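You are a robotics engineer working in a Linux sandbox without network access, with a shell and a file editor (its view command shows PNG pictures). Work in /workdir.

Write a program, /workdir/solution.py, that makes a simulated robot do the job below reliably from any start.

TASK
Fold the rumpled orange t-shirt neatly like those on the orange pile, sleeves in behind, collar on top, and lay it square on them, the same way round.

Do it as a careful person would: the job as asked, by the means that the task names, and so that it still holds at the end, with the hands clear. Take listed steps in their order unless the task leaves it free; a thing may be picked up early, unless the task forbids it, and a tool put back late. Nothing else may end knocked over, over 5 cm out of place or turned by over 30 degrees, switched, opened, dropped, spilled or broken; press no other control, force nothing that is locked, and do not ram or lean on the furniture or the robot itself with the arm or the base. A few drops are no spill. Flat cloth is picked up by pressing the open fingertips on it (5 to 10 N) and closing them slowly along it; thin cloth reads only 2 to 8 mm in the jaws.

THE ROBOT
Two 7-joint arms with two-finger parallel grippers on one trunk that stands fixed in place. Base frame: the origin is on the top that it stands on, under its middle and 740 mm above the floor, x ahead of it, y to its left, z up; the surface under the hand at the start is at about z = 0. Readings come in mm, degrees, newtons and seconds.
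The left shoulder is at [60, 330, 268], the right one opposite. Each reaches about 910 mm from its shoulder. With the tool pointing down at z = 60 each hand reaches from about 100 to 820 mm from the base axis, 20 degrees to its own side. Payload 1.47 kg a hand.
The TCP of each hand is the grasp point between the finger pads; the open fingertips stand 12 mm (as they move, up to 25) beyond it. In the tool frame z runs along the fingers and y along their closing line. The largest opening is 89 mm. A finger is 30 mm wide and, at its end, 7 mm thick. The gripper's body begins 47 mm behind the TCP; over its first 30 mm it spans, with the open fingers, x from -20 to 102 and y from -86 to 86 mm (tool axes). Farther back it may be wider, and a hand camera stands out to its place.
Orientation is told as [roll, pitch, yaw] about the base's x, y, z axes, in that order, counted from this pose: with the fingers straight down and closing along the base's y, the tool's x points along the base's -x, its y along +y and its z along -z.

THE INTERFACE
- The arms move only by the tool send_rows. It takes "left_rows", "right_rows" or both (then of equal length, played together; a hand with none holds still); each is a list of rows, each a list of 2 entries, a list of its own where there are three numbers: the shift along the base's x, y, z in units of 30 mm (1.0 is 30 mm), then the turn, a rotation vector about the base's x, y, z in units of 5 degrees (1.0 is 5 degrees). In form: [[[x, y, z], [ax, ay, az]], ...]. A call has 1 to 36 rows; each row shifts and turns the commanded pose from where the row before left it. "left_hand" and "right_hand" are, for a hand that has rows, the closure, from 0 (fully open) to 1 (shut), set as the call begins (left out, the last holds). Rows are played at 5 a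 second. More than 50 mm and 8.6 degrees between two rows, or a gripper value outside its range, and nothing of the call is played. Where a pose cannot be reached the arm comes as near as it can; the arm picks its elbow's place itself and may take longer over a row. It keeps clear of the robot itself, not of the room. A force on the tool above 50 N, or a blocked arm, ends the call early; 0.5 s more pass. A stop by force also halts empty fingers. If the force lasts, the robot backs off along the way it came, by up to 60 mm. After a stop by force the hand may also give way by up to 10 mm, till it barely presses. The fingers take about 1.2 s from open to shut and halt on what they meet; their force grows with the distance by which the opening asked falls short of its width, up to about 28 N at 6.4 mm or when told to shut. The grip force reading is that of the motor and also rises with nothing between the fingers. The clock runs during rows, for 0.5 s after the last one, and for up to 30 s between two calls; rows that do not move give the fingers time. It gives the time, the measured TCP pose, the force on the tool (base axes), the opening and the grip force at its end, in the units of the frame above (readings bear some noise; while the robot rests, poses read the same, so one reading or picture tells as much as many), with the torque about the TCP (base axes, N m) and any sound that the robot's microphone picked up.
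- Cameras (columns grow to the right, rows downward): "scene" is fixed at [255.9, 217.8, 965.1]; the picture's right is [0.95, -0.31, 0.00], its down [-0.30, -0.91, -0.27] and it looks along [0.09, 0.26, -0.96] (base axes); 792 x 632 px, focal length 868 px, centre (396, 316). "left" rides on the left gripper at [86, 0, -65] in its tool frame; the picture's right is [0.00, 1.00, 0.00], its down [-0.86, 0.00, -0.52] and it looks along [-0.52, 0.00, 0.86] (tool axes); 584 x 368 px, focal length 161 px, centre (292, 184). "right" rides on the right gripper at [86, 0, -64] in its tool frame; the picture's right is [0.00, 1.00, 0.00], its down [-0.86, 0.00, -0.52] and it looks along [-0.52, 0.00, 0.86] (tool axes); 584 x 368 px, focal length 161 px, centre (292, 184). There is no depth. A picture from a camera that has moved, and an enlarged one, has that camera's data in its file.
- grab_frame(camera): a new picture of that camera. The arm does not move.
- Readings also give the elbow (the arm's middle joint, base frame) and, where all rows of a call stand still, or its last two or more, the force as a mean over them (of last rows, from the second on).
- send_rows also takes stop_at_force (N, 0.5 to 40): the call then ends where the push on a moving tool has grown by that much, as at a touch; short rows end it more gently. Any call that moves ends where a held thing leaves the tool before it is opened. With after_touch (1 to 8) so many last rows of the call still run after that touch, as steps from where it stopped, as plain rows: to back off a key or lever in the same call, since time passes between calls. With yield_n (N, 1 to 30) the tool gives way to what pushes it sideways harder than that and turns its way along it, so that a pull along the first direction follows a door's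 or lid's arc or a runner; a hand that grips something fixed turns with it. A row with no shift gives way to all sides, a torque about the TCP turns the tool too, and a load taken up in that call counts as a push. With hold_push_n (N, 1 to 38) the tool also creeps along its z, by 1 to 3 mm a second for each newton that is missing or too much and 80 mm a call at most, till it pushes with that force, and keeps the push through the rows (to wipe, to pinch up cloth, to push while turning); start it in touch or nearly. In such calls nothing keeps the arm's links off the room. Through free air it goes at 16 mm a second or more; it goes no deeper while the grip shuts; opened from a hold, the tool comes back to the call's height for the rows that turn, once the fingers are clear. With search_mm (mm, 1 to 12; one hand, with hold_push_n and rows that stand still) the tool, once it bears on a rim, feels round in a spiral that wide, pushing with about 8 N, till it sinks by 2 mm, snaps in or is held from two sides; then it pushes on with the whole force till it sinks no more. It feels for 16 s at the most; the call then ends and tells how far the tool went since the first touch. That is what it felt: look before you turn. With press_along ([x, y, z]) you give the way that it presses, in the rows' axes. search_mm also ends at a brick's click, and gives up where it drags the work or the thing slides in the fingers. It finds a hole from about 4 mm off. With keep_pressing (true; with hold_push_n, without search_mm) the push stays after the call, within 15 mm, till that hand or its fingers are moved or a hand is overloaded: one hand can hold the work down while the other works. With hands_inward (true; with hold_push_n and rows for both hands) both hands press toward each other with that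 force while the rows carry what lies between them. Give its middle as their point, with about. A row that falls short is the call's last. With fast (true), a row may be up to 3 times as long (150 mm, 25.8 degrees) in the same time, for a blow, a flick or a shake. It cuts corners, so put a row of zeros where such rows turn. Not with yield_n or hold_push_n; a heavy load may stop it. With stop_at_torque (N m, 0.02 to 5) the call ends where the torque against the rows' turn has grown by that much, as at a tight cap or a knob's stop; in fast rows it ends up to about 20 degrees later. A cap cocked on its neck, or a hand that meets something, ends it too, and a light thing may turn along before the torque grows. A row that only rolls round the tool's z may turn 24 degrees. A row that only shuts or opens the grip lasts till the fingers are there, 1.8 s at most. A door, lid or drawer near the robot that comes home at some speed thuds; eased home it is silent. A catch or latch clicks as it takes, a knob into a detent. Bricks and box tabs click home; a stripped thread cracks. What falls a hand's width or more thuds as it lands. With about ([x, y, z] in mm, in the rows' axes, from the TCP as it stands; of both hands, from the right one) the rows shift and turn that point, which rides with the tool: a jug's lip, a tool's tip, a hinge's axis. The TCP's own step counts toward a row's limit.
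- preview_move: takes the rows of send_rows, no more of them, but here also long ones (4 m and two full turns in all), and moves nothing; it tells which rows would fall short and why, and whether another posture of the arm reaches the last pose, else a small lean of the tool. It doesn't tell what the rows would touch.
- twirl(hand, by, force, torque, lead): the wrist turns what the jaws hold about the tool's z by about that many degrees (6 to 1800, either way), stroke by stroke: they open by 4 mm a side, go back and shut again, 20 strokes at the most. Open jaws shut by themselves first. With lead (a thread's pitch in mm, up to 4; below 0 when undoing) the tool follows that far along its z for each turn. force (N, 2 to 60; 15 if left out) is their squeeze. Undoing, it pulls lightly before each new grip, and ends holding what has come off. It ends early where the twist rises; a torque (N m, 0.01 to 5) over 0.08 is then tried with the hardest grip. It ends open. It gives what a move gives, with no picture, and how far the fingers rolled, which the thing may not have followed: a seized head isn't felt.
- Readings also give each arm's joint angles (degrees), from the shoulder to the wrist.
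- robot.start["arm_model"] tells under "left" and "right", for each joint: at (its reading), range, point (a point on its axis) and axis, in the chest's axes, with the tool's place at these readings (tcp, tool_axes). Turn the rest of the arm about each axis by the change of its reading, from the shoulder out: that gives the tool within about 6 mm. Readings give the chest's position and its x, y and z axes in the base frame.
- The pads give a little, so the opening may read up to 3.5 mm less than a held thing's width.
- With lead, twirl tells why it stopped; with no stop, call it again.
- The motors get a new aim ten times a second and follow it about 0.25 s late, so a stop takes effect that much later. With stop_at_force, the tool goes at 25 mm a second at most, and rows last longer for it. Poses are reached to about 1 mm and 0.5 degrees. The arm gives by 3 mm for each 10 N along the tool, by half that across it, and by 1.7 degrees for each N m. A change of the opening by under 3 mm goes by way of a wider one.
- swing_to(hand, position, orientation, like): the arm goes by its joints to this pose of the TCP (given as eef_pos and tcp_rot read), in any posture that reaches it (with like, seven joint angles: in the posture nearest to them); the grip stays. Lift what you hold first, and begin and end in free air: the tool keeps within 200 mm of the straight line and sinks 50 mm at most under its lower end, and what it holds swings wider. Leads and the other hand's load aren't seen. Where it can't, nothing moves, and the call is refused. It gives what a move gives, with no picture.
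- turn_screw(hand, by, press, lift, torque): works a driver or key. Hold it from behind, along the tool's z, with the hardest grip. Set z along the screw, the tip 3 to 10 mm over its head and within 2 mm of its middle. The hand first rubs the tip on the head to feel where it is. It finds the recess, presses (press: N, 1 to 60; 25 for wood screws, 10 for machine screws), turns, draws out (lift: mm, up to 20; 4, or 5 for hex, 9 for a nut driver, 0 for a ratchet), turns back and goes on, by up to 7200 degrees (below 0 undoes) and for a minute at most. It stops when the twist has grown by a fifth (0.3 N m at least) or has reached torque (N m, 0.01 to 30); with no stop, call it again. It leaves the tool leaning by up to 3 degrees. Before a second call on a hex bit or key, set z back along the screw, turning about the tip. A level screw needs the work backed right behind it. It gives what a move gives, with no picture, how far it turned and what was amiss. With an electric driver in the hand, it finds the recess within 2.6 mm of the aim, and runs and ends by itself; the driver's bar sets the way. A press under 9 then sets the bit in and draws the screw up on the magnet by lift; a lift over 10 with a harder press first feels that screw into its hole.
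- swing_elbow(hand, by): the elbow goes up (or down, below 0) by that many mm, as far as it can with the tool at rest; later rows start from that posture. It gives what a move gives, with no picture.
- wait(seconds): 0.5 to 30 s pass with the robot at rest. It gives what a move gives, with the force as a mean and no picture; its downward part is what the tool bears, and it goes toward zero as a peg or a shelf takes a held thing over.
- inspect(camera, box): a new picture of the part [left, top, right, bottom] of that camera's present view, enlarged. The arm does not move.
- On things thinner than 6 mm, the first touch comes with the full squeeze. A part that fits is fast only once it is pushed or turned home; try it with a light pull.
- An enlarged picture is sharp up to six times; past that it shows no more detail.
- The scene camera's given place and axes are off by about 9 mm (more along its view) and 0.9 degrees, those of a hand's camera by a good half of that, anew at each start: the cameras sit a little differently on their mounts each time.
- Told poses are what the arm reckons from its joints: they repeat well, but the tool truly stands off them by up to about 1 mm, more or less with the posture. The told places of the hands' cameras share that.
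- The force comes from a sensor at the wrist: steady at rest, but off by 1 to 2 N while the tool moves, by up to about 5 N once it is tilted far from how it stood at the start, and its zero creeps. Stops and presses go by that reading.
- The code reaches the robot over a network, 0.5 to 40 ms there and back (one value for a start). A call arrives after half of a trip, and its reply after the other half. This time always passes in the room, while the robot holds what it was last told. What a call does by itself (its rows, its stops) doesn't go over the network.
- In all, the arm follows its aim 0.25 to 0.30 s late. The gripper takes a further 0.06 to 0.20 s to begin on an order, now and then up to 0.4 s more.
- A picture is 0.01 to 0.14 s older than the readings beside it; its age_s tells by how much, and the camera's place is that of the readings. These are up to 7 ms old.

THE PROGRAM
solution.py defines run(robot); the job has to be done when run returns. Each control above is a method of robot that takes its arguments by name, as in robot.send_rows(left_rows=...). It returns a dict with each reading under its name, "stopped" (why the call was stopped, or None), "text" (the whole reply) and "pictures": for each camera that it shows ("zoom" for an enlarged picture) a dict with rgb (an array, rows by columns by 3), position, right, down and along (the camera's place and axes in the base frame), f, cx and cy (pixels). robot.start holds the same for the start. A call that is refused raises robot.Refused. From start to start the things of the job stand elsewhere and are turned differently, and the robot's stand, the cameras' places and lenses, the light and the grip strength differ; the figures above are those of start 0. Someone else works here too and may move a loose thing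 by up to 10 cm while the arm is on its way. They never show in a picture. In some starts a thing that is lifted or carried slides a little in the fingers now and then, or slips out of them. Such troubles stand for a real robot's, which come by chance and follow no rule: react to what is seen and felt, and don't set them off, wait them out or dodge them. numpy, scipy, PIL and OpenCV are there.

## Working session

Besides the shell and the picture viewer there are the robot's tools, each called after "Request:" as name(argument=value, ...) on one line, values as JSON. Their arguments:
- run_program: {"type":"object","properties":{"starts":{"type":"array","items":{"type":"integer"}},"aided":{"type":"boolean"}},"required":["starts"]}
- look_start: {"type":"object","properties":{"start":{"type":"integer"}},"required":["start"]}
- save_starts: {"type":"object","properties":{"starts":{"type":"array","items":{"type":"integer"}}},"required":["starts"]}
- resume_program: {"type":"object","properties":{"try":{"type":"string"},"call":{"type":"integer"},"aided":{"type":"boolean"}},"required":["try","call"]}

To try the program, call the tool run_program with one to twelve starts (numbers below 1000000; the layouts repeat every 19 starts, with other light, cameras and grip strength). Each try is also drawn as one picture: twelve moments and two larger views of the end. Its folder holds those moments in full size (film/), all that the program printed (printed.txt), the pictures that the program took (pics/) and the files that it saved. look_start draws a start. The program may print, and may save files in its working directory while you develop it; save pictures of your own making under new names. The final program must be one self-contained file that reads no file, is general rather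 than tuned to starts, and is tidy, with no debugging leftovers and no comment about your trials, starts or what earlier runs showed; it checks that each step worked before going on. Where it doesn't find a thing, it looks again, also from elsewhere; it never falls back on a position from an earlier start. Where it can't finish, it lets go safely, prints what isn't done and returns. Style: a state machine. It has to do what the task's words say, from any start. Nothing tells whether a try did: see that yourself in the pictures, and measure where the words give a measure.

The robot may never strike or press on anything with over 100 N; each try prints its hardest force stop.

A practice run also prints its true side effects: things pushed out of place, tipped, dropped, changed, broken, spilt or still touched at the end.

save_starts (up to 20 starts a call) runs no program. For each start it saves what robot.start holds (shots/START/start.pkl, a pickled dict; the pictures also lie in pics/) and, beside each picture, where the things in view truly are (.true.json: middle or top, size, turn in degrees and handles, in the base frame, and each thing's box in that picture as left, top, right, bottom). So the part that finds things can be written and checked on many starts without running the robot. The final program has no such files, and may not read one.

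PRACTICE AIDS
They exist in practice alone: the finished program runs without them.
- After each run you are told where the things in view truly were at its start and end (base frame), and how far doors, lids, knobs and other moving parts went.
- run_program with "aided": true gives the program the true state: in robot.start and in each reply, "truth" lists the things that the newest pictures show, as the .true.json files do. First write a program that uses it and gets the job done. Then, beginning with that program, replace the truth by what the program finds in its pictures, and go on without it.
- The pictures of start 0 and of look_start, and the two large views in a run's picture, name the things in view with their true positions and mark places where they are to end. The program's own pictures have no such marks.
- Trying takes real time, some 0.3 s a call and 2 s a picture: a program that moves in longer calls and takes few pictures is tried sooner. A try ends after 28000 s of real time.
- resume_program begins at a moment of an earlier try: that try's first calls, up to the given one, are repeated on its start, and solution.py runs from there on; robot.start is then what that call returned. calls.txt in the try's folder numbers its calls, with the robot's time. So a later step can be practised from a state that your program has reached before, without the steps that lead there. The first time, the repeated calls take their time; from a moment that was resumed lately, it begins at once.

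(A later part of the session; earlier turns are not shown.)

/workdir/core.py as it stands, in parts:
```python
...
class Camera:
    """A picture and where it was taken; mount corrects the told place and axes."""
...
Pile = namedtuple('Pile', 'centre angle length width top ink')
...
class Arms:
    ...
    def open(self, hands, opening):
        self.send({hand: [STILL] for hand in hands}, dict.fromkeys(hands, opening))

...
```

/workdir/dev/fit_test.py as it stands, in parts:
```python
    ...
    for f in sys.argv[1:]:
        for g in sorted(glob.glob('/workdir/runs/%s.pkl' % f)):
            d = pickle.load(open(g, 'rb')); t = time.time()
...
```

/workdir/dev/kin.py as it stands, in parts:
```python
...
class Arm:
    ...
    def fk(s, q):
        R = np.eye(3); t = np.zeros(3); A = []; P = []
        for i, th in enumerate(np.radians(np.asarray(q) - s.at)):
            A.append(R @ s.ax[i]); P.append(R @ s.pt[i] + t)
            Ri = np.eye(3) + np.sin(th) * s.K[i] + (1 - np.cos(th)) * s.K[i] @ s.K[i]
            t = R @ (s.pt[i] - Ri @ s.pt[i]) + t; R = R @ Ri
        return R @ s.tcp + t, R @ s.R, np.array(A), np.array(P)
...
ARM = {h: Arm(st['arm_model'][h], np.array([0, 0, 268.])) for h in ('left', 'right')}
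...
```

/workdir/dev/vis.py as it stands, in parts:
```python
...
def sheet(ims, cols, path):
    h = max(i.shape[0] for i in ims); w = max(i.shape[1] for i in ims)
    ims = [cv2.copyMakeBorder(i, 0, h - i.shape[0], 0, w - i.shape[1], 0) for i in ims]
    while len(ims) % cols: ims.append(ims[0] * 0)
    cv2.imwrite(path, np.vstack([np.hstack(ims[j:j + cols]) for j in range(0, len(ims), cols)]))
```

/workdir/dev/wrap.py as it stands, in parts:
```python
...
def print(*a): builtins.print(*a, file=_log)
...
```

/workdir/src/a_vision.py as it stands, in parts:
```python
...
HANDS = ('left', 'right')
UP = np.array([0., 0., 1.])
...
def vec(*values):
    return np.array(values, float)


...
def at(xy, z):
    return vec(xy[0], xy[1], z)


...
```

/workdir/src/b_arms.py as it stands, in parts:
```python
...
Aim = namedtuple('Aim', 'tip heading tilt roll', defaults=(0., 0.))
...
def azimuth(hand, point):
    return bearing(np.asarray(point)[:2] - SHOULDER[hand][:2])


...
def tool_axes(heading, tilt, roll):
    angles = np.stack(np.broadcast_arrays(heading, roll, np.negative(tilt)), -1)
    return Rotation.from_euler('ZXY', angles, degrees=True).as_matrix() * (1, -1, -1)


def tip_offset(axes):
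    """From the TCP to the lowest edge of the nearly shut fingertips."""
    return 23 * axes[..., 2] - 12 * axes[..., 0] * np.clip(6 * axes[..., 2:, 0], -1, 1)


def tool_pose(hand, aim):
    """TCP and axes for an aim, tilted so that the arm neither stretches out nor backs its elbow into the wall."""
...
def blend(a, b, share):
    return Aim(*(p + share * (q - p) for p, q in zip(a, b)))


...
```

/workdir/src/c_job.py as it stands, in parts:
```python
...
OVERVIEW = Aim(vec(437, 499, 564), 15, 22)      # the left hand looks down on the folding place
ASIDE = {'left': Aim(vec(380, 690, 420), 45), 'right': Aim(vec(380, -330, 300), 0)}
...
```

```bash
                                           (vec(440, 310, 400), heading, 0), (vec(400, 210, high), 45, 0)], apart))
        for _ in range(2):
            arms.move(pace=30, rest=2, **self.abreast([self.station(-150, 470)], apart))
            before = self.pile
            if not self.follow_pile('left') or self.pile is before:
                break
        self.placings += 1
        arms.move(pace=22, **self.abreast([self.station(-150, 440), self.station(70, 240), self.station(205, 200)], apart))
        arms.move(pace=22, **self.abreast([self.station(120, 212), self.station(20, 115), self.station(-45, 50, -20),
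                                           self.station(-72, 26, -25)], apart))
        arms.open(HANDS, 22)
        back = -unit(self.pile.angle)
        arms.move(pace=20, **{hand: arms.shifted(hand, at(40 * back, 2), at(45 * back, 90)) for hand in HANDS})
        return self.check

    def station(self, along, height, roll=0):
        pile = self.pile
        return at(pile.centre + along * unit(pile.angle), pile.top + height), pile.angle + 90, roll

    def check(self):
        """The new print must lie over the old one, and nothing may stick out."""
        self.arms.move(left=[Aim(vec(400, 330, 330), 30)])
        self.withdraw()
        view = self.pile_view('right', self.pile.top + 15, 240)
        top, score = match_print(self.pile, view, 80, 21)
        return None

    # ---- when something went wrong

    def put_down(self):
        """Whatever is still held goes back onto the folding place."""
        arms = self.arms
        holding = [hand for hand in HANDS if arms.holds(hand)]
        keep = holding[0] if holding and max(arms.tip(hand)[2] for hand in holding) > 45 else None
        free = [hand for hand in HANDS if hand != keep]
        arms.open(free, 45)
        arms.move(**{hand: arms.shifted(hand, max(0, 130 - arms.tip(hand)[2]) * UP) for hand in free})
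        if keep is None:
            return
        arms.move(**{free[0]: [ASIDE[free[0]]]})
        if keep == 'left':
            self.draw_out()
            arms.move(left=arms.shifted('left', vec(0, 10, 50 - arms.tip('left')[2])))
        else:
            arms.move(right=[Aim(point, 65) for point in (vec(330, 200, 520), vec(300, 370, 480), vec(460, 340, 70))])
        arms.release(vec(0, 1), [keep], 40)

    def recover(self):
        self.put_down()
        return self.assess if self.table_edge else self.survey


def run(robot):
    Job(robot).run()
E
cat > ../dev/wrap.py <<'E'


# ======================================================= development wrapper
import os, pickle, time, builtins, traceback
_log = open('log.txt', 'a', buffering=1)
def print(*a): builtins.print(*a, file=_log)
START = int(os.getcwd().rsplit('start', 1)[1].split('_')[0])
I = lambda a: np.round(a).astype(int).tolist()
class Spy:
    def __init__(s, robot):
        s.r, s.start, s.Refused, s.k, s.t0, s.job, s.state = robot, robot.start, robot.Refused, CALL0, time.time(), None, ''
    def send_rows(s, **kw):
        rep = s.r.send_rows(**kw); s.k += 1
        line = '#%d %.0fr %.1fs' % (s.k, time.time() - s.t0, rep['clock'])
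        for h in HANDS:
            if h + '_rows' in kw:
                line += ' | %s %s F%s w%.1f ex%d' % (h[0].upper(), I(rep[h + '_eef_pos']), rep[h + '_contact_force'], rep[h + '_gripper_width'], rep[h + '_elbow'][0])
        print(line, ' '.join(k for k in kw if k in ('hold_push_n', 'stop_at_force')))
        for t in rep['text'].split('\n'):
            if ': [' not in t and not any(k in t for k in ('clock', 'gripper_width', 'finger_force', 'truth', 'so far', 'as much as was asked')): print('     !', t[:200])
        s.tell(rep)
        return rep
    def tell(s, rep):
        for t in rep.get('truth') or []:
            if t['name'] == 'orange t-shirt' and VERBOSE: print('     truth', I(t['own_corners']), 'neck', I(t['neck']), t['lies_open'])
    def keep(s, rep, cam, key):
        s.k += 1
        pic = dict(rep['pictures'][key]); pic['jpg'] = cv2.imencode('.jpg', pic.pop('rgb'), [1, 96])[1]
        j = s.job
        name = '%03d_%s_%s' % (s.k, s.state, cam)
        print('#%d picture %s' % (s.k, name))
        pickle.dump({'pic': pic, 'truth': rep.get('truth'), 'mount': j.arms.mount.get(cam), 'pile': tuple(j.pile) if j.pile else None, 'edge': j.table_edge, 'axis': j.axis}, open(name + '.pkl', 'wb'))
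        return rep
    def grab_frame(s, camera): return s.keep(s.r.grab_frame(camera=camera), camera, camera)
    def inspect(s, camera, box): return s.keep(s.r.inspect(camera=camera, box=box), camera, 'zoom')
def save_job(job, name):
    d = {k: v for k, v in job.__dict__.items() if k not in ('arms', 'catalogue', 'shirt', 'clearance', 'pile') and not callable(v)}
    d['pile'] = tuple(job.pile) if job.pile else None
    d['grip'] = None
    pickle.dump((d, job.arms.mount, job.arms.first), open(name, 'wb'))
def traced(name):
    f = getattr(Job, name)
    def g(self):
        spy = self.arms.robot; spy.state = name
        print('== %s (after call %d)' % (name, spy.k))
        if name in ('turn_over', 'fold_far_side'): print('   grip', I(np.array(self.grip)))
        if name in ('shake_out', 'spread'): print('   grip', I(self.grip.tip), round(self.grip.heading))
        if STOP_AT(name, self): print('stopping'); self.look(); return None
        try:
            return f(self)
        finally:
            if name == 'survey': print('   pile', np.round(self.pile.centre, 1), np.round(self.pile[1:5], 1), 'edge', self.table_edge, {h: np.round(m, 2).tolist() for h, m in self.arms.mount.items()})
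            if name == 'assess' and self.shirt: print('   area', self.shirt.area, 'ink', len(self.shirt.ink), 'fit %.3f' % self.shirt.fit, self.shirt.pose and np.round(self.shirt.pose.values, 2).tolist())
            save_job(self, 'job.pk')
    g.__name__ = name
    setattr(Job, name, g)
for _n in ('survey', 'assess', 'take_from_pile', 'shake_out', 'spread', 'turn_over', 'fold_far_side', 'fold_near_side', 'lay_on_pile', 'check', 'recover'): traced(_n)
_strip = Strip.__init__
def _s(self, shirt, guess):
    _strip(self, shirt, guess)
    print('   strip angle %.1f wav %.1f collar %.1f miss %.1f len %.0f' % (self.angle, self.waviness, self.collar, self.collar_miss, self.length), 'widths', [round(b - a) for a, b in (self.sides(f, f + 70) for f in range(50, 420, 70))])
Strip.__init__ = _s
CALL0, VERBOSE, RESUME = 0, False, None
STOP_AT = lambda name, job: False
def run(robot):
    try:
        spy = Spy(robot)
        if RESUME:
            d, mount, first = pickle.load(open('/workdir/runs/%s/job.pk' % RESUME[0], 'rb'))
            spy.start = {**robot.start, 'pictures': {h: first[h][0] for h in HANDS}}
        job = spy.job = Job(spy)
        if RESUME:
            job.__dict__.update(d); job.pile = Pile(*d['pile']); job.arms.mount, job.arms.first = mount, first
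            job.turns = job.placings = 0
            job.__dict__.update(RESUME[2] if len(RESUME) > 2 else {})
            job.survey = getattr(job, RESUME[1])
        job.run()
    except Exception:
        print(traceback.format_exc()); raise
E
cat > ../dev/mk.sh <<'E'
#!/bin/bash
# mk.sh 'python lines'  -> development build;  mk.sh final -> final build
cd /workdir
cat src/a_vision.py src/b_arms.py src/c_job.py > core.py
if [ "$1" = final ]; then cp core.py solution.py; else (cat core.py dev/wrap.py; echo "$1") > solution.py; fi
python3 -m py_compile solution.py && echo built
E
chmod +x ../dev/mk.sh; ../dev/mk.sh "MOST_STEPS = 12"; cd ../dev; python3 pile_test.py | cut -c1-100
```

```text
built
0 err [26. -8.] ang -0.1 lower [-10.   1.] -3.0 size 185 192 ink 2304 inkmid [42. -8.] [215.0, 244.0
1 err [10. -1.] ang -0.6 lower [-11.  -5.] -3.0 size 197 192 ink 2475 inkmid [31. -1.] [215.0, 244.0
2 err [ 3. -4.] ang -2.9 lower [-11.  -6.] -3.0 size 210 189 ink 2871 inkmid [36. -4.] [215.0, 244.0
3 err [-0.  3.] ang -0.3 lower [-10.   2.] -3.0 size 220 192 ink 2392 inkmid [35.  3.] [215.0, 244.0
4 err [-8. -1.] ang -1.6 lower [-10.  -5.] -2.0 size 222 201 ink 3738 inkmid [25. -1.] [215.0, 244.0
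5 err [ 4. -5.] ang -3.4 lower [-13. -10.] -3.0 size 211 196 ink 2972 inkmid [34. -5.] [215.0, 244.0
6 err [ 2. -9.] ang 1.2 lower [-7. -9.] -3.0 size 211 192 ink 2061 inkmid [32. -9.] [215.0, 244.0, 2
7 err [18. -7.] ang 0.4 lower [-11.  -6.] -2.0 size 197 197 ink 2602 inkmid [36. -7.] [215.0, 244.0,
8 err [-6. -5.] ang -1.4 lower [-11.   2.] -3.0 size 221 197 ink 2541 inkmid [28. -5.] [215.0, 244.0
9 err [ 0. -1.] ang -2.3 lower [-7. -9.] -3.0 size 217 193 ink 2870 inkmid [33. -1.] [215.0, 244.0, 
10 err [22. -4.] ang -1.1 lower [-13.  -8.] -3.0 size 189 199 ink 2753 inkmid [39. -4.] [215.0, 244.
11 err [-1. -9.] ang -1.6 lower [-10.  -2.] -2.0 size 221 195 ink 2709 inkmid [35. -9.] [215.0, 244.
12 err [-2. -6.] ang -2.0 lower [-11.   4.] -3.0 size 221 199 ink 2709 inkmid [31. -6.] [215.0, 244.
13 err [-7. -0.] ang -1.7 lower [-13.  -9.] -2.0 size 218 195 ink 3038 inkmid [28. -0.] [215.0, 244.
14 err [10. -8.] ang -0.3 lower [-12. -10.] -2.0 size 208 197 ink 2997 inkmid [38. -8.] [215.0, 244.
15 err [0. 3.] ang -1.6 lower [-8. -6.] -3.0 size 221 197 ink 3264 inkmid [34.  3.] [215.0, 244.0, 2
16 err [-1. -5.] ang -1.6 lower [-11.  -5.] -3.0 size 224 200 ink 2621 inkmid [34. -5.] [215.0, 244.
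17 err [ 2. -5.] ang -2.0 lower [-9. -6.] -3.0 size 220 196 ink 2874 inkmid [37. -5.] [215.0, 244.0,
18 err [-7. -2.] ang -0.8 lower [-14. -10.] -2.0 size 218 193 ink 3299 inkmid [27. -2.] [215.0, 244.
```

```bash
cd /workdir; dev/mk.sh "STOP_AT = lambda name, job: name == 'shake_out'"
```

```text
built
```

Request:
run_program(starts=[4,5,6], aided=true)

```text
start 4: the program ran to its end; ended at 75 s after 49 calls; force stops 0; side effects: none; picture: runs/023_start4/film.png
truly, at the start (base frame, mm): orange t-shirt middle [392.0, 481.0, 35.0], its own corners (two of the hem, then the upper outer ends) [[397.0, 562.0, 2.0], [415.0, 486.0, 1.0], [294.0, 464.0, 1.0], [465.0, 542.0, 3.0]], the middle of its top edge [339.0, 390.0, 2.0], 17% lying open; folded orange t-shirt middle [317.0, 61.0, 40.0], turned 115.0 degrees; folded orange t-shirt middle [310.0, 52.0, 19.0], turned 113.0 degrees; shirt board middle [314.0, 56.0, 5.0], turned 114.0 degrees; red terry cloth middle [223.0, 747.0, 20.0], its own corners [[233.0, 721.0, 3.0], [119.0, 722.0, 3.0], [110.0, 750.0, 3.0], [306.0, 680.0, 3.0]], 26% lying open
truly, at the end (base frame, mm): orange t-shirt middle [392.0, 481.0, 35.0], its own corners (two of the hem, then the upper outer ends) [[397.0, 562.0, 2.0], [415.0, 486.0, 1.0], [294.0, 464.0, 1.0], [465.0, 542.0, 3.0]], the middle of its top edge [339.0, 390.0, 2.0], 17% lying open; folded orange t-shirt middle [317.0, 61.0, 40.0], turned 115.0 degrees; folded orange t-shirt middle [310.0, 52.0, 19.0], turned 113.0 degrees; shirt board middle [314.0, 56.0, 5.0], turned 114.0 degrees

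start 5: the program ran to its end; ended at 44 s after 31 calls; force stops 0; side effects: none; picture: runs/023_start5/film.png
truly, at the start (base frame, mm): orange t-shirt middle [392.0, 481.0, 35.0], its own corners (two of the hem, then the upper outer ends) [[397.0, 562.0, 2.0], [415.0, 486.0, 1.0], [294.0, 464.0, 1.0], [465.0, 542.0, 3.0]], the middle of its top edge [339.0, 390.0, 2.0], 17% lying open; folded orange t-shirt middle [358.0, 83.0, 40.0], turned 101.0 degrees; folded orange t-shirt middle [347.0, 71.0, 19.0], turned 98.0 degrees; shirt board middle [353.0, 80.0, 5.0], turned 99.0 degrees
truly, at the end (base frame, mm): orange t-shirt middle [392.0, 481.0, 35.0], its own corners (two of the hem, then the upper outer ends) [[397.0, 562.0, 2.0], [415.0, 486.0, 1.0], [294.0, 464.0, 1.0], [465.0, 542.0, 3.0]], the middle of its top edge [339.0, 390.0, 2.0], 17% lying open; folded orange t-shirt middle [358.0, 83.0, 40.0], turned 101.0 degrees; folded orange t-shirt middle [347.0, 71.0, 19.0], turned 98.0 degrees; shirt board middle [353.0, 80.0, 5.0], turned 99.0 degrees

start 6: the program ran to its end; ended at 47 s after 31 calls; force stops 0; side effects: none; picture: runs/023_start6/film.png
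truly, at the start (base frame, mm): orange t-shirt middle [392.0, 481.0, 35.0], its own corners (two of the hem, then the upper outer ends) [[397.0, 562.0, 2.0], [415.0, 486.0, 1.0], [294.0, 464.0, 1.0], [465.0, 542.0, 3.0]], the middle of its top edge [339.0, 390.0, 2.0], 17% lying open; folded orange t-shirt middle [310.0, -67.0, 40.0], turned 63.0 degrees; folded orange t-shirt middle [300.0, -72.0, 19.0], turned 60.0 degrees; shirt board middle [304.0, -67.0, 5.0], turned 62.0 degrees
truly, at the end (base frame, mm): orange t-shirt middle [392.0, 481.0, 35.0], its own corners (two of the hem, then the upper outer ends) [[397.0, 562.0, 2.0], [415.0, 486.0, 1.0], [294.0, 464.0, 1.0], [465.0, 542.0, 3.0]], the middle of its top edge [339.0, 390.0, 2.0], 17% lying open; folded orange t-shirt middle [310.0, -67.0, 40.0], turned 63.0 degrees; folded orange t-shirt middle [300.0, -72.0, 19.0], turned 60.0 degrees; shirt board middle [304.0, -67.0, 5.0], turned 62.0 degrees
```

```bash
cd /workdir; cat runs/023_start4/log.txt; grep -h -E 'pile|!|Error' runs/023_start[56]/log.txt
```

```text
== survey (after call 0)
#1 3r 4.9s | L [440, 500, 590] F[1.3, 0.0, 0.7] w88.8 ex45 
#2 4r 6.2s | R [423, 32, 355] F[-0.3, -0.2, -0.4] w88.8 ex147 
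#3 picture 003_survey_right
#4 5r 7.8s | R [382, 73, 251] F[0.2, -0.2, -0.2] w88.8 ex148 
#5 picture 005_survey_right
#6 8r 10.9s | R [326, -13, 362] F[-0.2, 0.0, -0.2] w88.8 ex25 
#7 picture 007_survey_right
#8 10r 14.0s | R [239, 43, 250] F[0.0, -0.1, 0.2] w88.8 ex-11 
#9 picture 009_survey_right
#10 12r 17.1s | R [295, 130, 362] F[0.5, -0.3, 0.3] w88.8 ex160 
#11 picture 011_survey_right
#12 15r 20.6s | R [380, -330, 323] F[0.2, 0.1, 0.2] w88.8 ex-45 
#13 picture 013_survey_left
#14 18r 24.0s | L [308, -15, 251] F[0.4, -0.1, 0.6] w88.8 ex-62 
#15 picture 015_survey_left
#16 20r 27.0s | L [251, 51, 344] F[0.7, -0.1, 0.4] w88.8 ex-127 
     ! the left upper arm leant on something, up to 21 N
     ! stopped in row 12 (left hand): the arm was blocked; the commanded pose is now the measured one
   pile [310.6  58.3] [ 24.2 231.5 208.2  40. ] edge None {'left': [0.0, 0.0, 0.0, 0.0, 0.0, 0.0], 'right': [0.0, 0.0, 0.0, 0.0, 0.0, 0.0]}
survey: the left hand fell short: stopped in row 12 (left hand): the arm was blocked; the commanded pose is now the measured one
== recover (after call 16)
#17 21r 29.3s | L [250, 50, 344] F[0.7, 0.0, 0.3] w44.8 ex-126 | R [380, -331, 323] F[-0.1, -0.2, 0.0] w45.1 ex-46 
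     ! the left upper arm leant on something, up to 11 N
#18 22r 30.1s | L [250, 50, 344] F[0.6, 0.0, 0.4] w44.8 ex-126 | R [380, -331, 323] F[0.2, -0.2, -0.1] w45.1 ex-46 
== survey (after call 18)
#19 24r 33.0s | L [439, 501, 589] F[1.2, 0.0, 1.0] w44.8 ex39 
#20 28r 37.8s | R [424, 32, 354] F[-0.4, -0.2, -0.5] w45.1 ex144 
#21 picture 021_survey_right
#22 29r 39.2s | R [381, 73, 251] F[0.2, -0.6, 0.4] w45.1 ex144 
#23 picture 023_survey_right
#24 32r 42.4s | R [326, -14, 360] F[-0.1, -0.4, -0.4] w45.1 ex34 
#25 picture 025_survey_right
#26 34r 45.7s | R [239, 43, 251] F[0.1, -0.4, 0.4] w45.1 ex2 
#27 picture 027_survey_right
#28 37r 48.8s | R [296, 130, 361] F[0.4, -0.4, 0.7] w45.1 ex151 
#29 picture 029_survey_right
#30 39r 51.4s | R [379, -331, 323] F[-0.1, -0.5, 0.1] w45.1 ex-44 
#31 picture 031_survey_left
#32 42r 54.9s | L [307, -16, 251] F[0.3, 0.0, 0.6] w44.8 ex-15 
#33 picture 033_survey_left
#34 45r 58.2s | L [234, 62, 361] F[0.3, 0.1, 0.1] w44.8 ex-89 
#35 picture 035_survey_left
#36 47r 61.3s | L [314, 136, 249] F[-0.2, 0.2, 0.1] w44.8 ex-33 
#37 picture 037_survey_left
#38 50r 64.5s | L [384, 55, 361] F[-0.4, 0.0, -0.3] w44.8 ex90 
#39 picture 039_survey_left
#40 54r 70.5s | L [440, 500, 590] F[1.2, -0.3, 0.9] w44.8 ex36 
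#41 56r 73.2s | L [440, 499, 590] F[1.2, -0.1, 1.0] w88.8 ex36 | R [286, 21, 332] F[0.0, -0.4, -0.1] w88.8 ex-18 
#42 picture 042_survey_right
#43 picture 043_survey_left
   pile [317.3  52. ] [ 23.4 232.5 207.3  41.2] edge 599.0 {'left': [-1.45, -2.48, -3.07, -0.1, -0.03, -0.41], 'right': [-2.13, 9.46, 2.16, 0.1, 0.41, 0.15]}
== assess (after call 43)
#44 58r 74.2s | L [439, 501, 590] F[1.4, -0.2, 0.9] w88.8 ex35 | R [293, 15, 333] F[-0.2, -0.7, 0.1] w88.8 ex-20 
#45 picture 045_assess_right
#46 picture 046_assess_left
   area 30484 ink 174 fit 0.000 None
== shake_out (after call 46)
   grip [450, 570, 0] 55
stopping
#47 59r 75.2s | L [440, 499, 589] F[1.3, -0.1, 1.0] w88.8 ex36 | R [293, 15, 333] F[-0.2, -0.4, 0.2] w88.8 ex-20 
#48 picture 048_shake_out_right
#49 picture 049_shake_out_left
The shirt lies folded on the pile.
   pile [359.2  81.4] [  8.5 219.7 196.4  46.1] edge 605.0 {'left': [-1.18, 0.45, 0.91, -0.16, 0.27, -0.36], 'right': [-2.47, 0.86, -0.08, 0.02, 0.4, 0.31]}
The shirt lies folded on the pile.
   pile [310.9 -70.4] [-23.4 189.3 169.9 105.1] edge 601.0 {'left': [1.84, -0.34, -0.26, 0.07, -0.3, -0.06], 'right': [-1.98, -3.27, -18.15, -2.6, 2.9, -3.26]}
The shirt lies folded on the pile.
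```

```bash
cd /workdir/dev; cat > dv.py <<'E'
import sys, glob, time, pickle
exec(open('/workdir/core.py').read())
from vis import sheet
I = lambda a: np.round(a).astype(int).tolist()
def load(f):
    d = pickle.load(open(f, 'rb')); d['pic']['rgb'] = cv2.imdecode(d['pic']['jpg'], 1)
    d['cam'] = Camera(d['pic'], d['mount'] if d['mount'] is not None else np.zeros(6)); d['pile'] = Pile(*d['pile']) if d['pile'] else None
    d['name'] = f.split('runs/')[1][:-4]
    return d
def files(pats): return [g for f in pats for g in sorted(glob.glob('/workdir/runs/%s.pkl' % f))]
def raw(d, w=480):
    im = d['pic']['rgb'][..., ::-1]; im = cv2.resize(im, (w, int(w * im.shape[0] / im.shape[1])), interpolation=cv2.INTER_AREA)
    cv2.putText(im, d['name'], (5, 15), 0, .45, (255, 255, 255), 1); return im
E
cat > raw.py <<'E'
from dv import *
sheet([raw(load(f), int(sys.argv[2])) for f in files(sys.argv[3:])], int(sys.argv[1]), '/workdir/pics/b.jpg')
E
python3 raw.py 4 480 '023_start6/*survey*' '023_start4/02*survey*'; grep -E '^#.*(L|R) \[' ../runs/023_start6/log.txt ../runs/023_start5/log.txt | cut -c1-160
```

```text
../runs/023_start6/log.txt:#1 3r 5.0s | L [440, 499, 590] F[-0.3, -0.1, -0.3] w88.7 ex40 
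../runs/023_start6/log.txt:#2 4r 6.2s | R [422, 32, 355] F[-0.1, -0.2, 0.3] w88.7 ex146 
../runs/023_start6/log.txt:#4 6r 7.6s | R [378, -75, 250] F[-0.3, -0.2, -0.4] w88.7 ex77 
../runs/023_start6/log.txt:#6 8r 10.8s | R [306, -161, 360] F[-0.3, -0.2, -0.1] w88.7 ex-55 
../runs/023_start6/log.txt:#8 10r 13.9s | R [217, -78, 250] F[-0.4, -0.4, 0.2] w88.7 ex-110 
../runs/023_start6/log.txt:#10 12r 16.9s | R [302, -3, 362] F[-0.4, -0.1, 0.1] w88.7 ex-41 
../runs/023_start6/log.txt:#12 15r 20.0s | R [380, -331, 322] F[-0.3, -0.2, 0.0] w88.7 ex-45 
../runs/023_start6/log.txt:#14 18r 24.6s | L [287, -147, 252] F[0.1, 0.2, 0.0] w88.7 ex4 
../runs/023_start6/log.txt:#16 21r 28.6s | L [232, -59, 360] F[-0.2, -0.1, -0.3] w88.7 ex-41 
../runs/023_start6/log.txt:#18 24r 32.4s | L [322, -5, 253] F[0.2, -0.1, 0.0] w88.7 ex27 
../runs/023_start6/log.txt:#20 27r 35.5s | L [375, -95, 361] F[0.3, -0.2, 0.3] w88.7 ex172 
../runs/023_start6/log.txt:#22 31r 41.6s | L [439, 501, 591] F[-0.1, -0.2, -0.2] w88.7 ex42 
../runs/023_start6/log.txt:#23 33r 43.7s | L [440, 499, 589] F[-0.1, 0.1, -0.5] w88.7 ex44 | R [271, -110, 330] F[-0.2, -0.1, 0.1] w88.7 ex-81 
../runs/023_start6/log.txt:#26 35r 45.2s | L [439, 500, 590] F[-0.1, -0.1, -0.6] w88.7 ex43 | R [282, -101, 395] F[0.4, -0.4, -0.3] w88.7 ex-76 
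../runs/023_start6/log.txt:#29 37r 46.7s | L [440, 500, 590] F[-0.1, 0.0, -0.5] w88.7 ex43 | R [281, -101, 394] F[-0.1, -0.4, -0.3] w88.7 ex-76 
../runs/023_start5/log.txt:#1 3r 4.9s | L [440, 500, 590] F[-0.2, -0.4, -0.2] w88.8 ex55 
../runs/023_start5/log.txt:#2 3r 6.0s | R [422, 32, 355] F[-0.2, -0.2, -0.1] w88.8 ex148 
../runs/023_start5/log.txt:#4 5r 7.5s | R [431, 91, 251] F[-0.4, -0.2, -0.2] w88.8 ex189 
../runs/023_start5/log.txt:#6 7r 10.5s | R [369, 6, 360] F[-0.3, 0.3, -0.6] w88.8 ex58 
../runs/023_start5/log.txt:#8 9r 13.8s | R [286, 67, 252] F[0.8, 0.2, -0.1] w88.8 ex45 
../runs/023_start5/log.txt:#10 12r 17.0s | R [346, 157, 360] F[0.5, -0.4, 0.0] w88.8 ex167 
../runs/023_start5/log.txt:#12 14r 19.9s | R [380, -331, 323] F[-0.2, -0.3, -0.5] w88.8 ex-43 
../runs/023_start5/log.txt:#14 17r 23.9s | L [365, 6, 251] F[-0.4, -0.2, -0.1] w88.8 ex-28 
../runs/023_start5/log.txt:#16 20r 27.7s | L [285, 72, 361] F[-0.4, 0.1, -0.1] w88.8 ex-127 
../runs/023_start5/log.txt:#18 22r 30.8s | L [352, 152, 250] F[0.4, -0.1, 0.3] w88.8 ex-54 
../runs/023_start5/log.txt:#20 24r 33.8s | L [431, 86, 361] F[-0.2, 0.1, -0.4] w88.8 ex108 
../runs/023_start5/log.txt:#22 29r 39.4s | L [439, 500, 590] F[0.0, -0.1, -0.1] w88.8 ex45 
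../runs/023_start5/log.txt:#23 31r 42.0s | L [440, 500, 590] F[-0.4, -0.1, -0.1] w88.8 ex46 | R [332, 43, 333] F[0.8, 0.8, -0.5] w88.8 ex7 
../runs/023_start5/log.txt:#26 33r 42.9s | L [439, 500, 590] F[-0.2, -0.1, -0.2] w88.8 ex44 | R [333, 44, 338] F[0.6, 0.8, -0.7] w88.8 ex8 
../runs/023_start5/log.txt:#29 34r 43.9s | L [439, 500, 590] F[-0.3, 0.1, 0.1] w88.8 ex48 | R [332, 45, 338] F[0.6, 0.8, -1.1] w88.8 ex7 
```

View /workdir/pics/b.jpg

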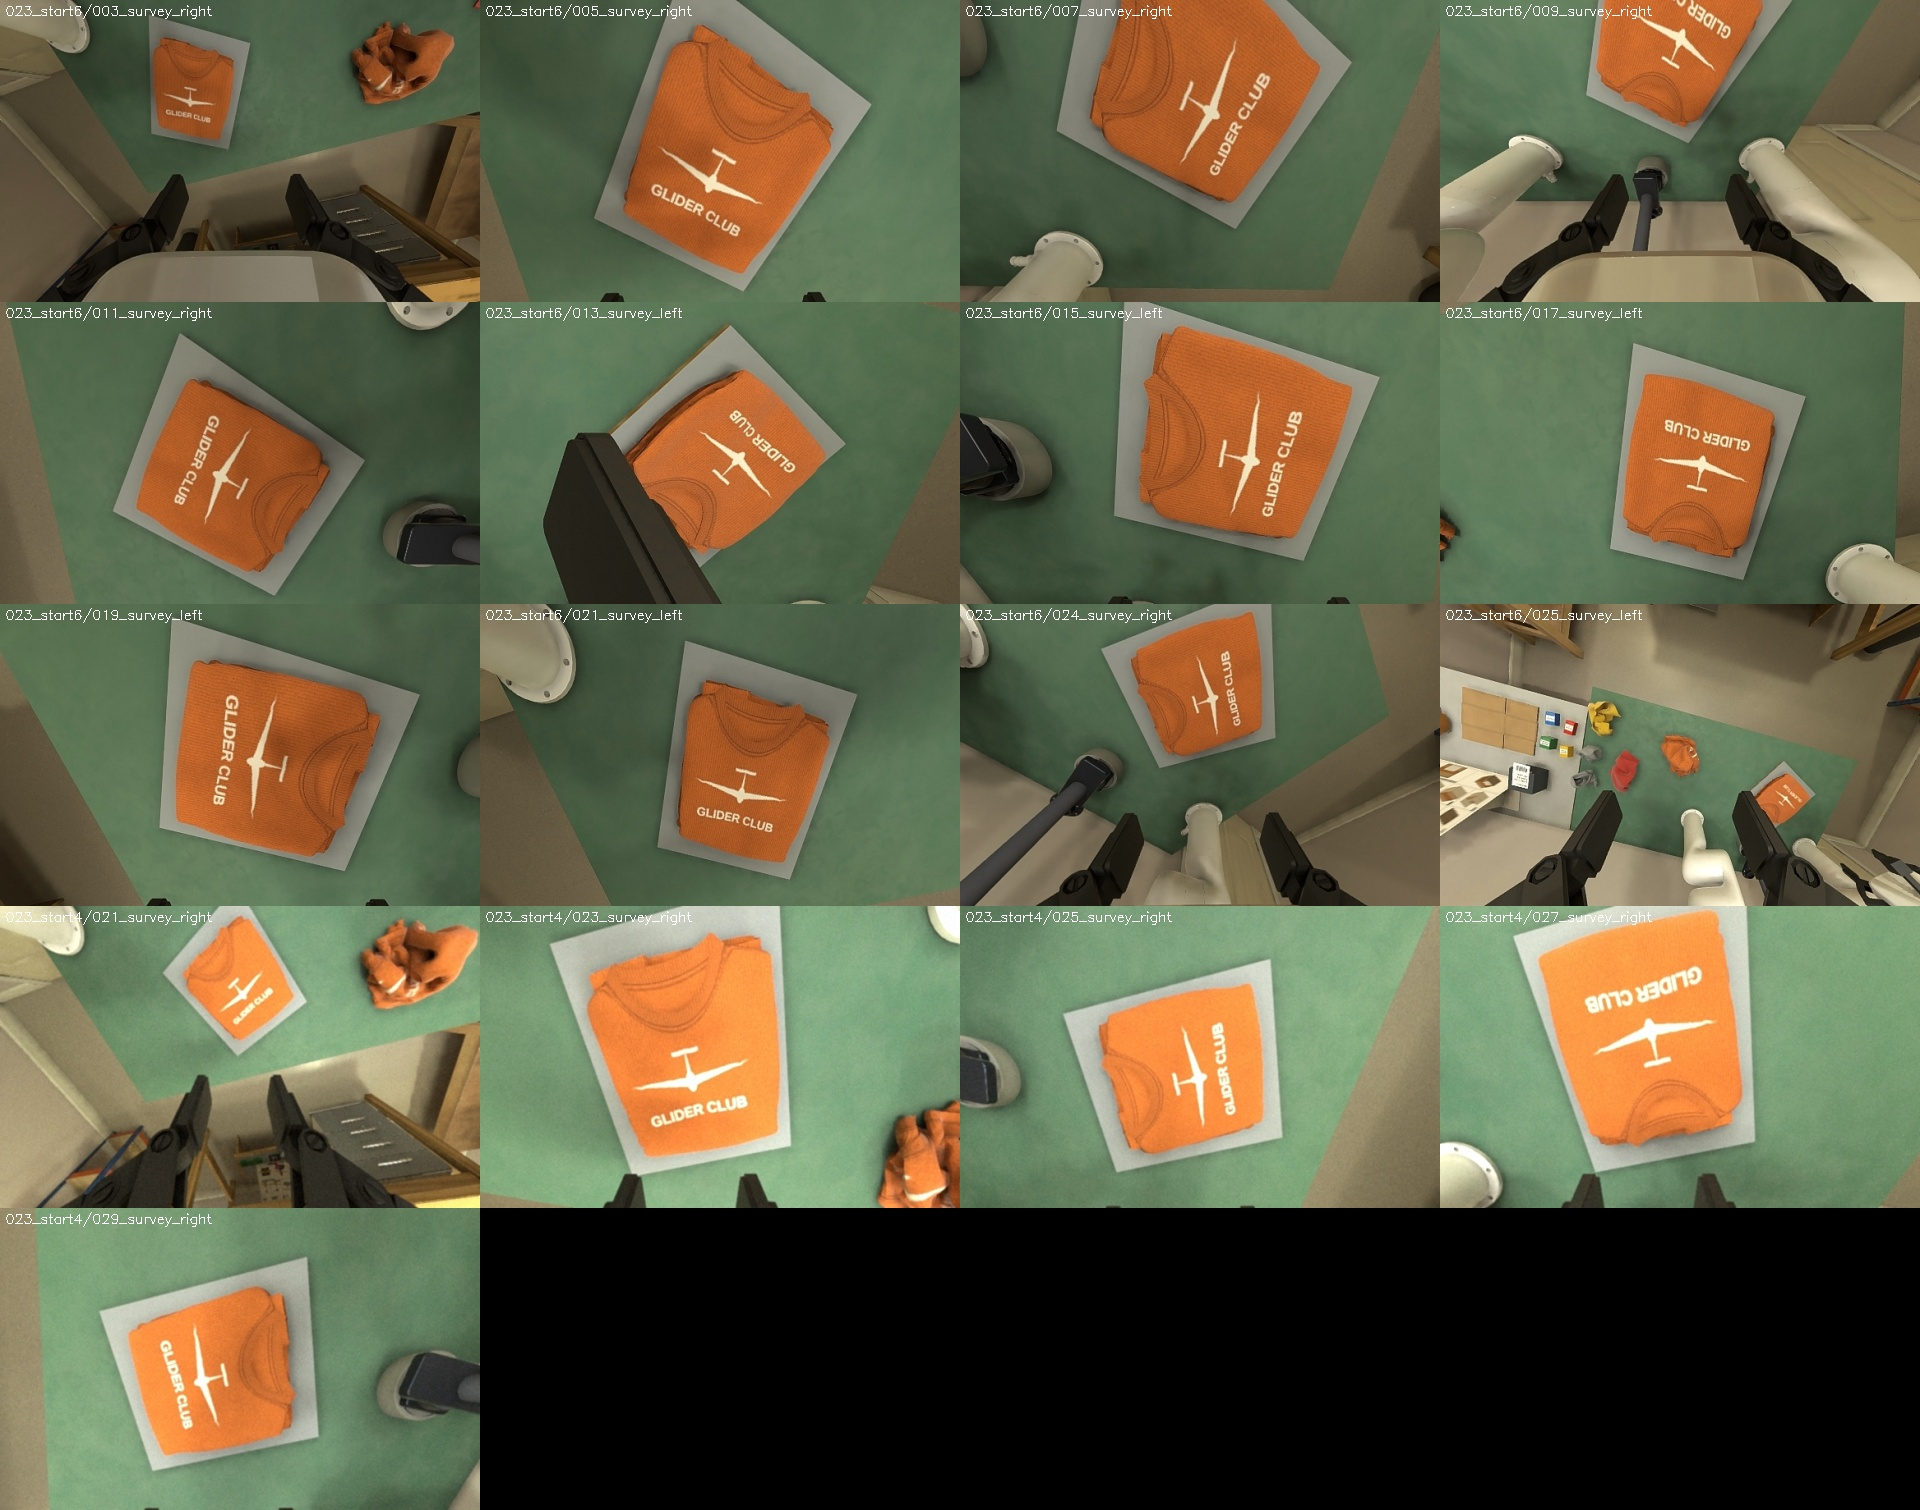

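```bash
cd /workdir/dev; cat > elbow_test.py <<'E'
from dv import *
import os; os.chdir('/tmp')
from kin import ARM, Arm
import builtins
def simulate(k, wrot, null, seq):
    st = pickle.load(open('/workdir/shots/%d/start.pkl' % k, 'rb'))
    out = []
    q = {h: np.array(st[h + '_joint angles']) for h in HANDS}
    arms = {h: Arm(st['arm_model'][h], vec(0, 0, 268)) for h in HANDS}
    aims = {h: Aim(vec(*st[h + '_eef_pos']) - 23 * UP, 180.) for h in HANDS}
    for h, goal in seq:
        A = arms[h]
        for s in np.linspace(0, 1, 40)[1:]:
            p, R = tool_pose(h, blend(aims[h], goal, s))
            for it in range(3):
                pp, RR, ax, P = A.fk(q[h])
                e = np.r_[(p - pp) / 1000, Rotation.from_matrix(R @ RR.T).as_rotvec()]
                J = np.vstack([np.cross(ax, pp - P).T / 1000, ax.T]); Ji = np.linalg.pinv(J)
                mid = A.rng.mean(1); half = (A.rng[:, 1] - A.rng[:, 0]) / 2
                q[h] = q[h] + np.degrees(Ji @ e + (np.eye(7) - Ji @ J) @ (-null * (q[h] - mid) / half))
        aims[h] = goal
        out.append(int(A.fk(q[h])[3][3][0]))
    return out
def over(c, hand, turn, height):
    heading = azimuth(hand, c) + turn; axes = tool_axes(heading, 10, 0)
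    return hand, Aim(at(c, 40 + height) - axes @ vec(86, 0, -65) + tip_offset(axes), heading, 10)
for k, c, obs in ((5, vec(358, 83), [55, 148, 189, 58, 45, 167, -43, -28, -127, -54, 108, 45]), (6, vec(310, -67), [40, 146, 77, -55, -110, -41, -45, 4, -41, 27, 172, 42])):
    T = list(zip((135, 45, -45, -135), (290, 400, 290, 400)))
    seq = [('left', OVERVIEW), ('right', Aim(vec(430, 30, 330), azimuth('right', (430, 30)) + 120, 10))] + [over(c, 'right', *t) for t in T] + [('right', ASIDE['right'])] + [over(c, 'left', *t) for t in T] + [('left', OVERVIEW)]
    builtins.print('obs ', obs)
    for null in (0, .01, .05): builtins.print(null, simulate(k, 1, null, seq))
builtins.print(ARM['left'].rng.tolist(), ARM['right'].rng.tolist())
E
python3 elbow_test.py
```

```text
obs  [55, 148, 189, 58, 45, 167, -43, -28, -127, -54, 108, 45]
0 [56, 149, 188, 64, 50, 163, -41, -29, -129, -58, 107, 46]
0.01 [50, 152, 202, 56, 36, 170, -44, -5, -96, -33, 107, 37]
0.05 [41, 160, 216, 54, 41, 152, -45, 97, -69, -28, 107, 39]
obs  [40, 146, 77, -55, -110, -41, -45, 4, -41, 27, 172, 42]
0 [41, 146, 85, -50, -114, -35, -44, 11, -40, 25, 169, 43]
0.01 [41, 150, 82, -59, -111, -19, -46, 17, -42, 28, 169, 42]
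0.05 [40, 158, 81, -47, -79, 46, -46, 174, 0, 34, 174, 40]
[[-175.0, 175.0], [-116.0, 118.0], [-175.0, 175.0], [-3.0, 181.0], [-175.0, 175.0], [-95.0, 178.0], [-175.0, 175.0]] [[-175.0, 175.0], [-116.0, 118.0], [-175.0, 175.0], [-3.0, 181.0], [-175.0, 175.0], [-95.0, 178.0], [-175.0, 175.0]]
```

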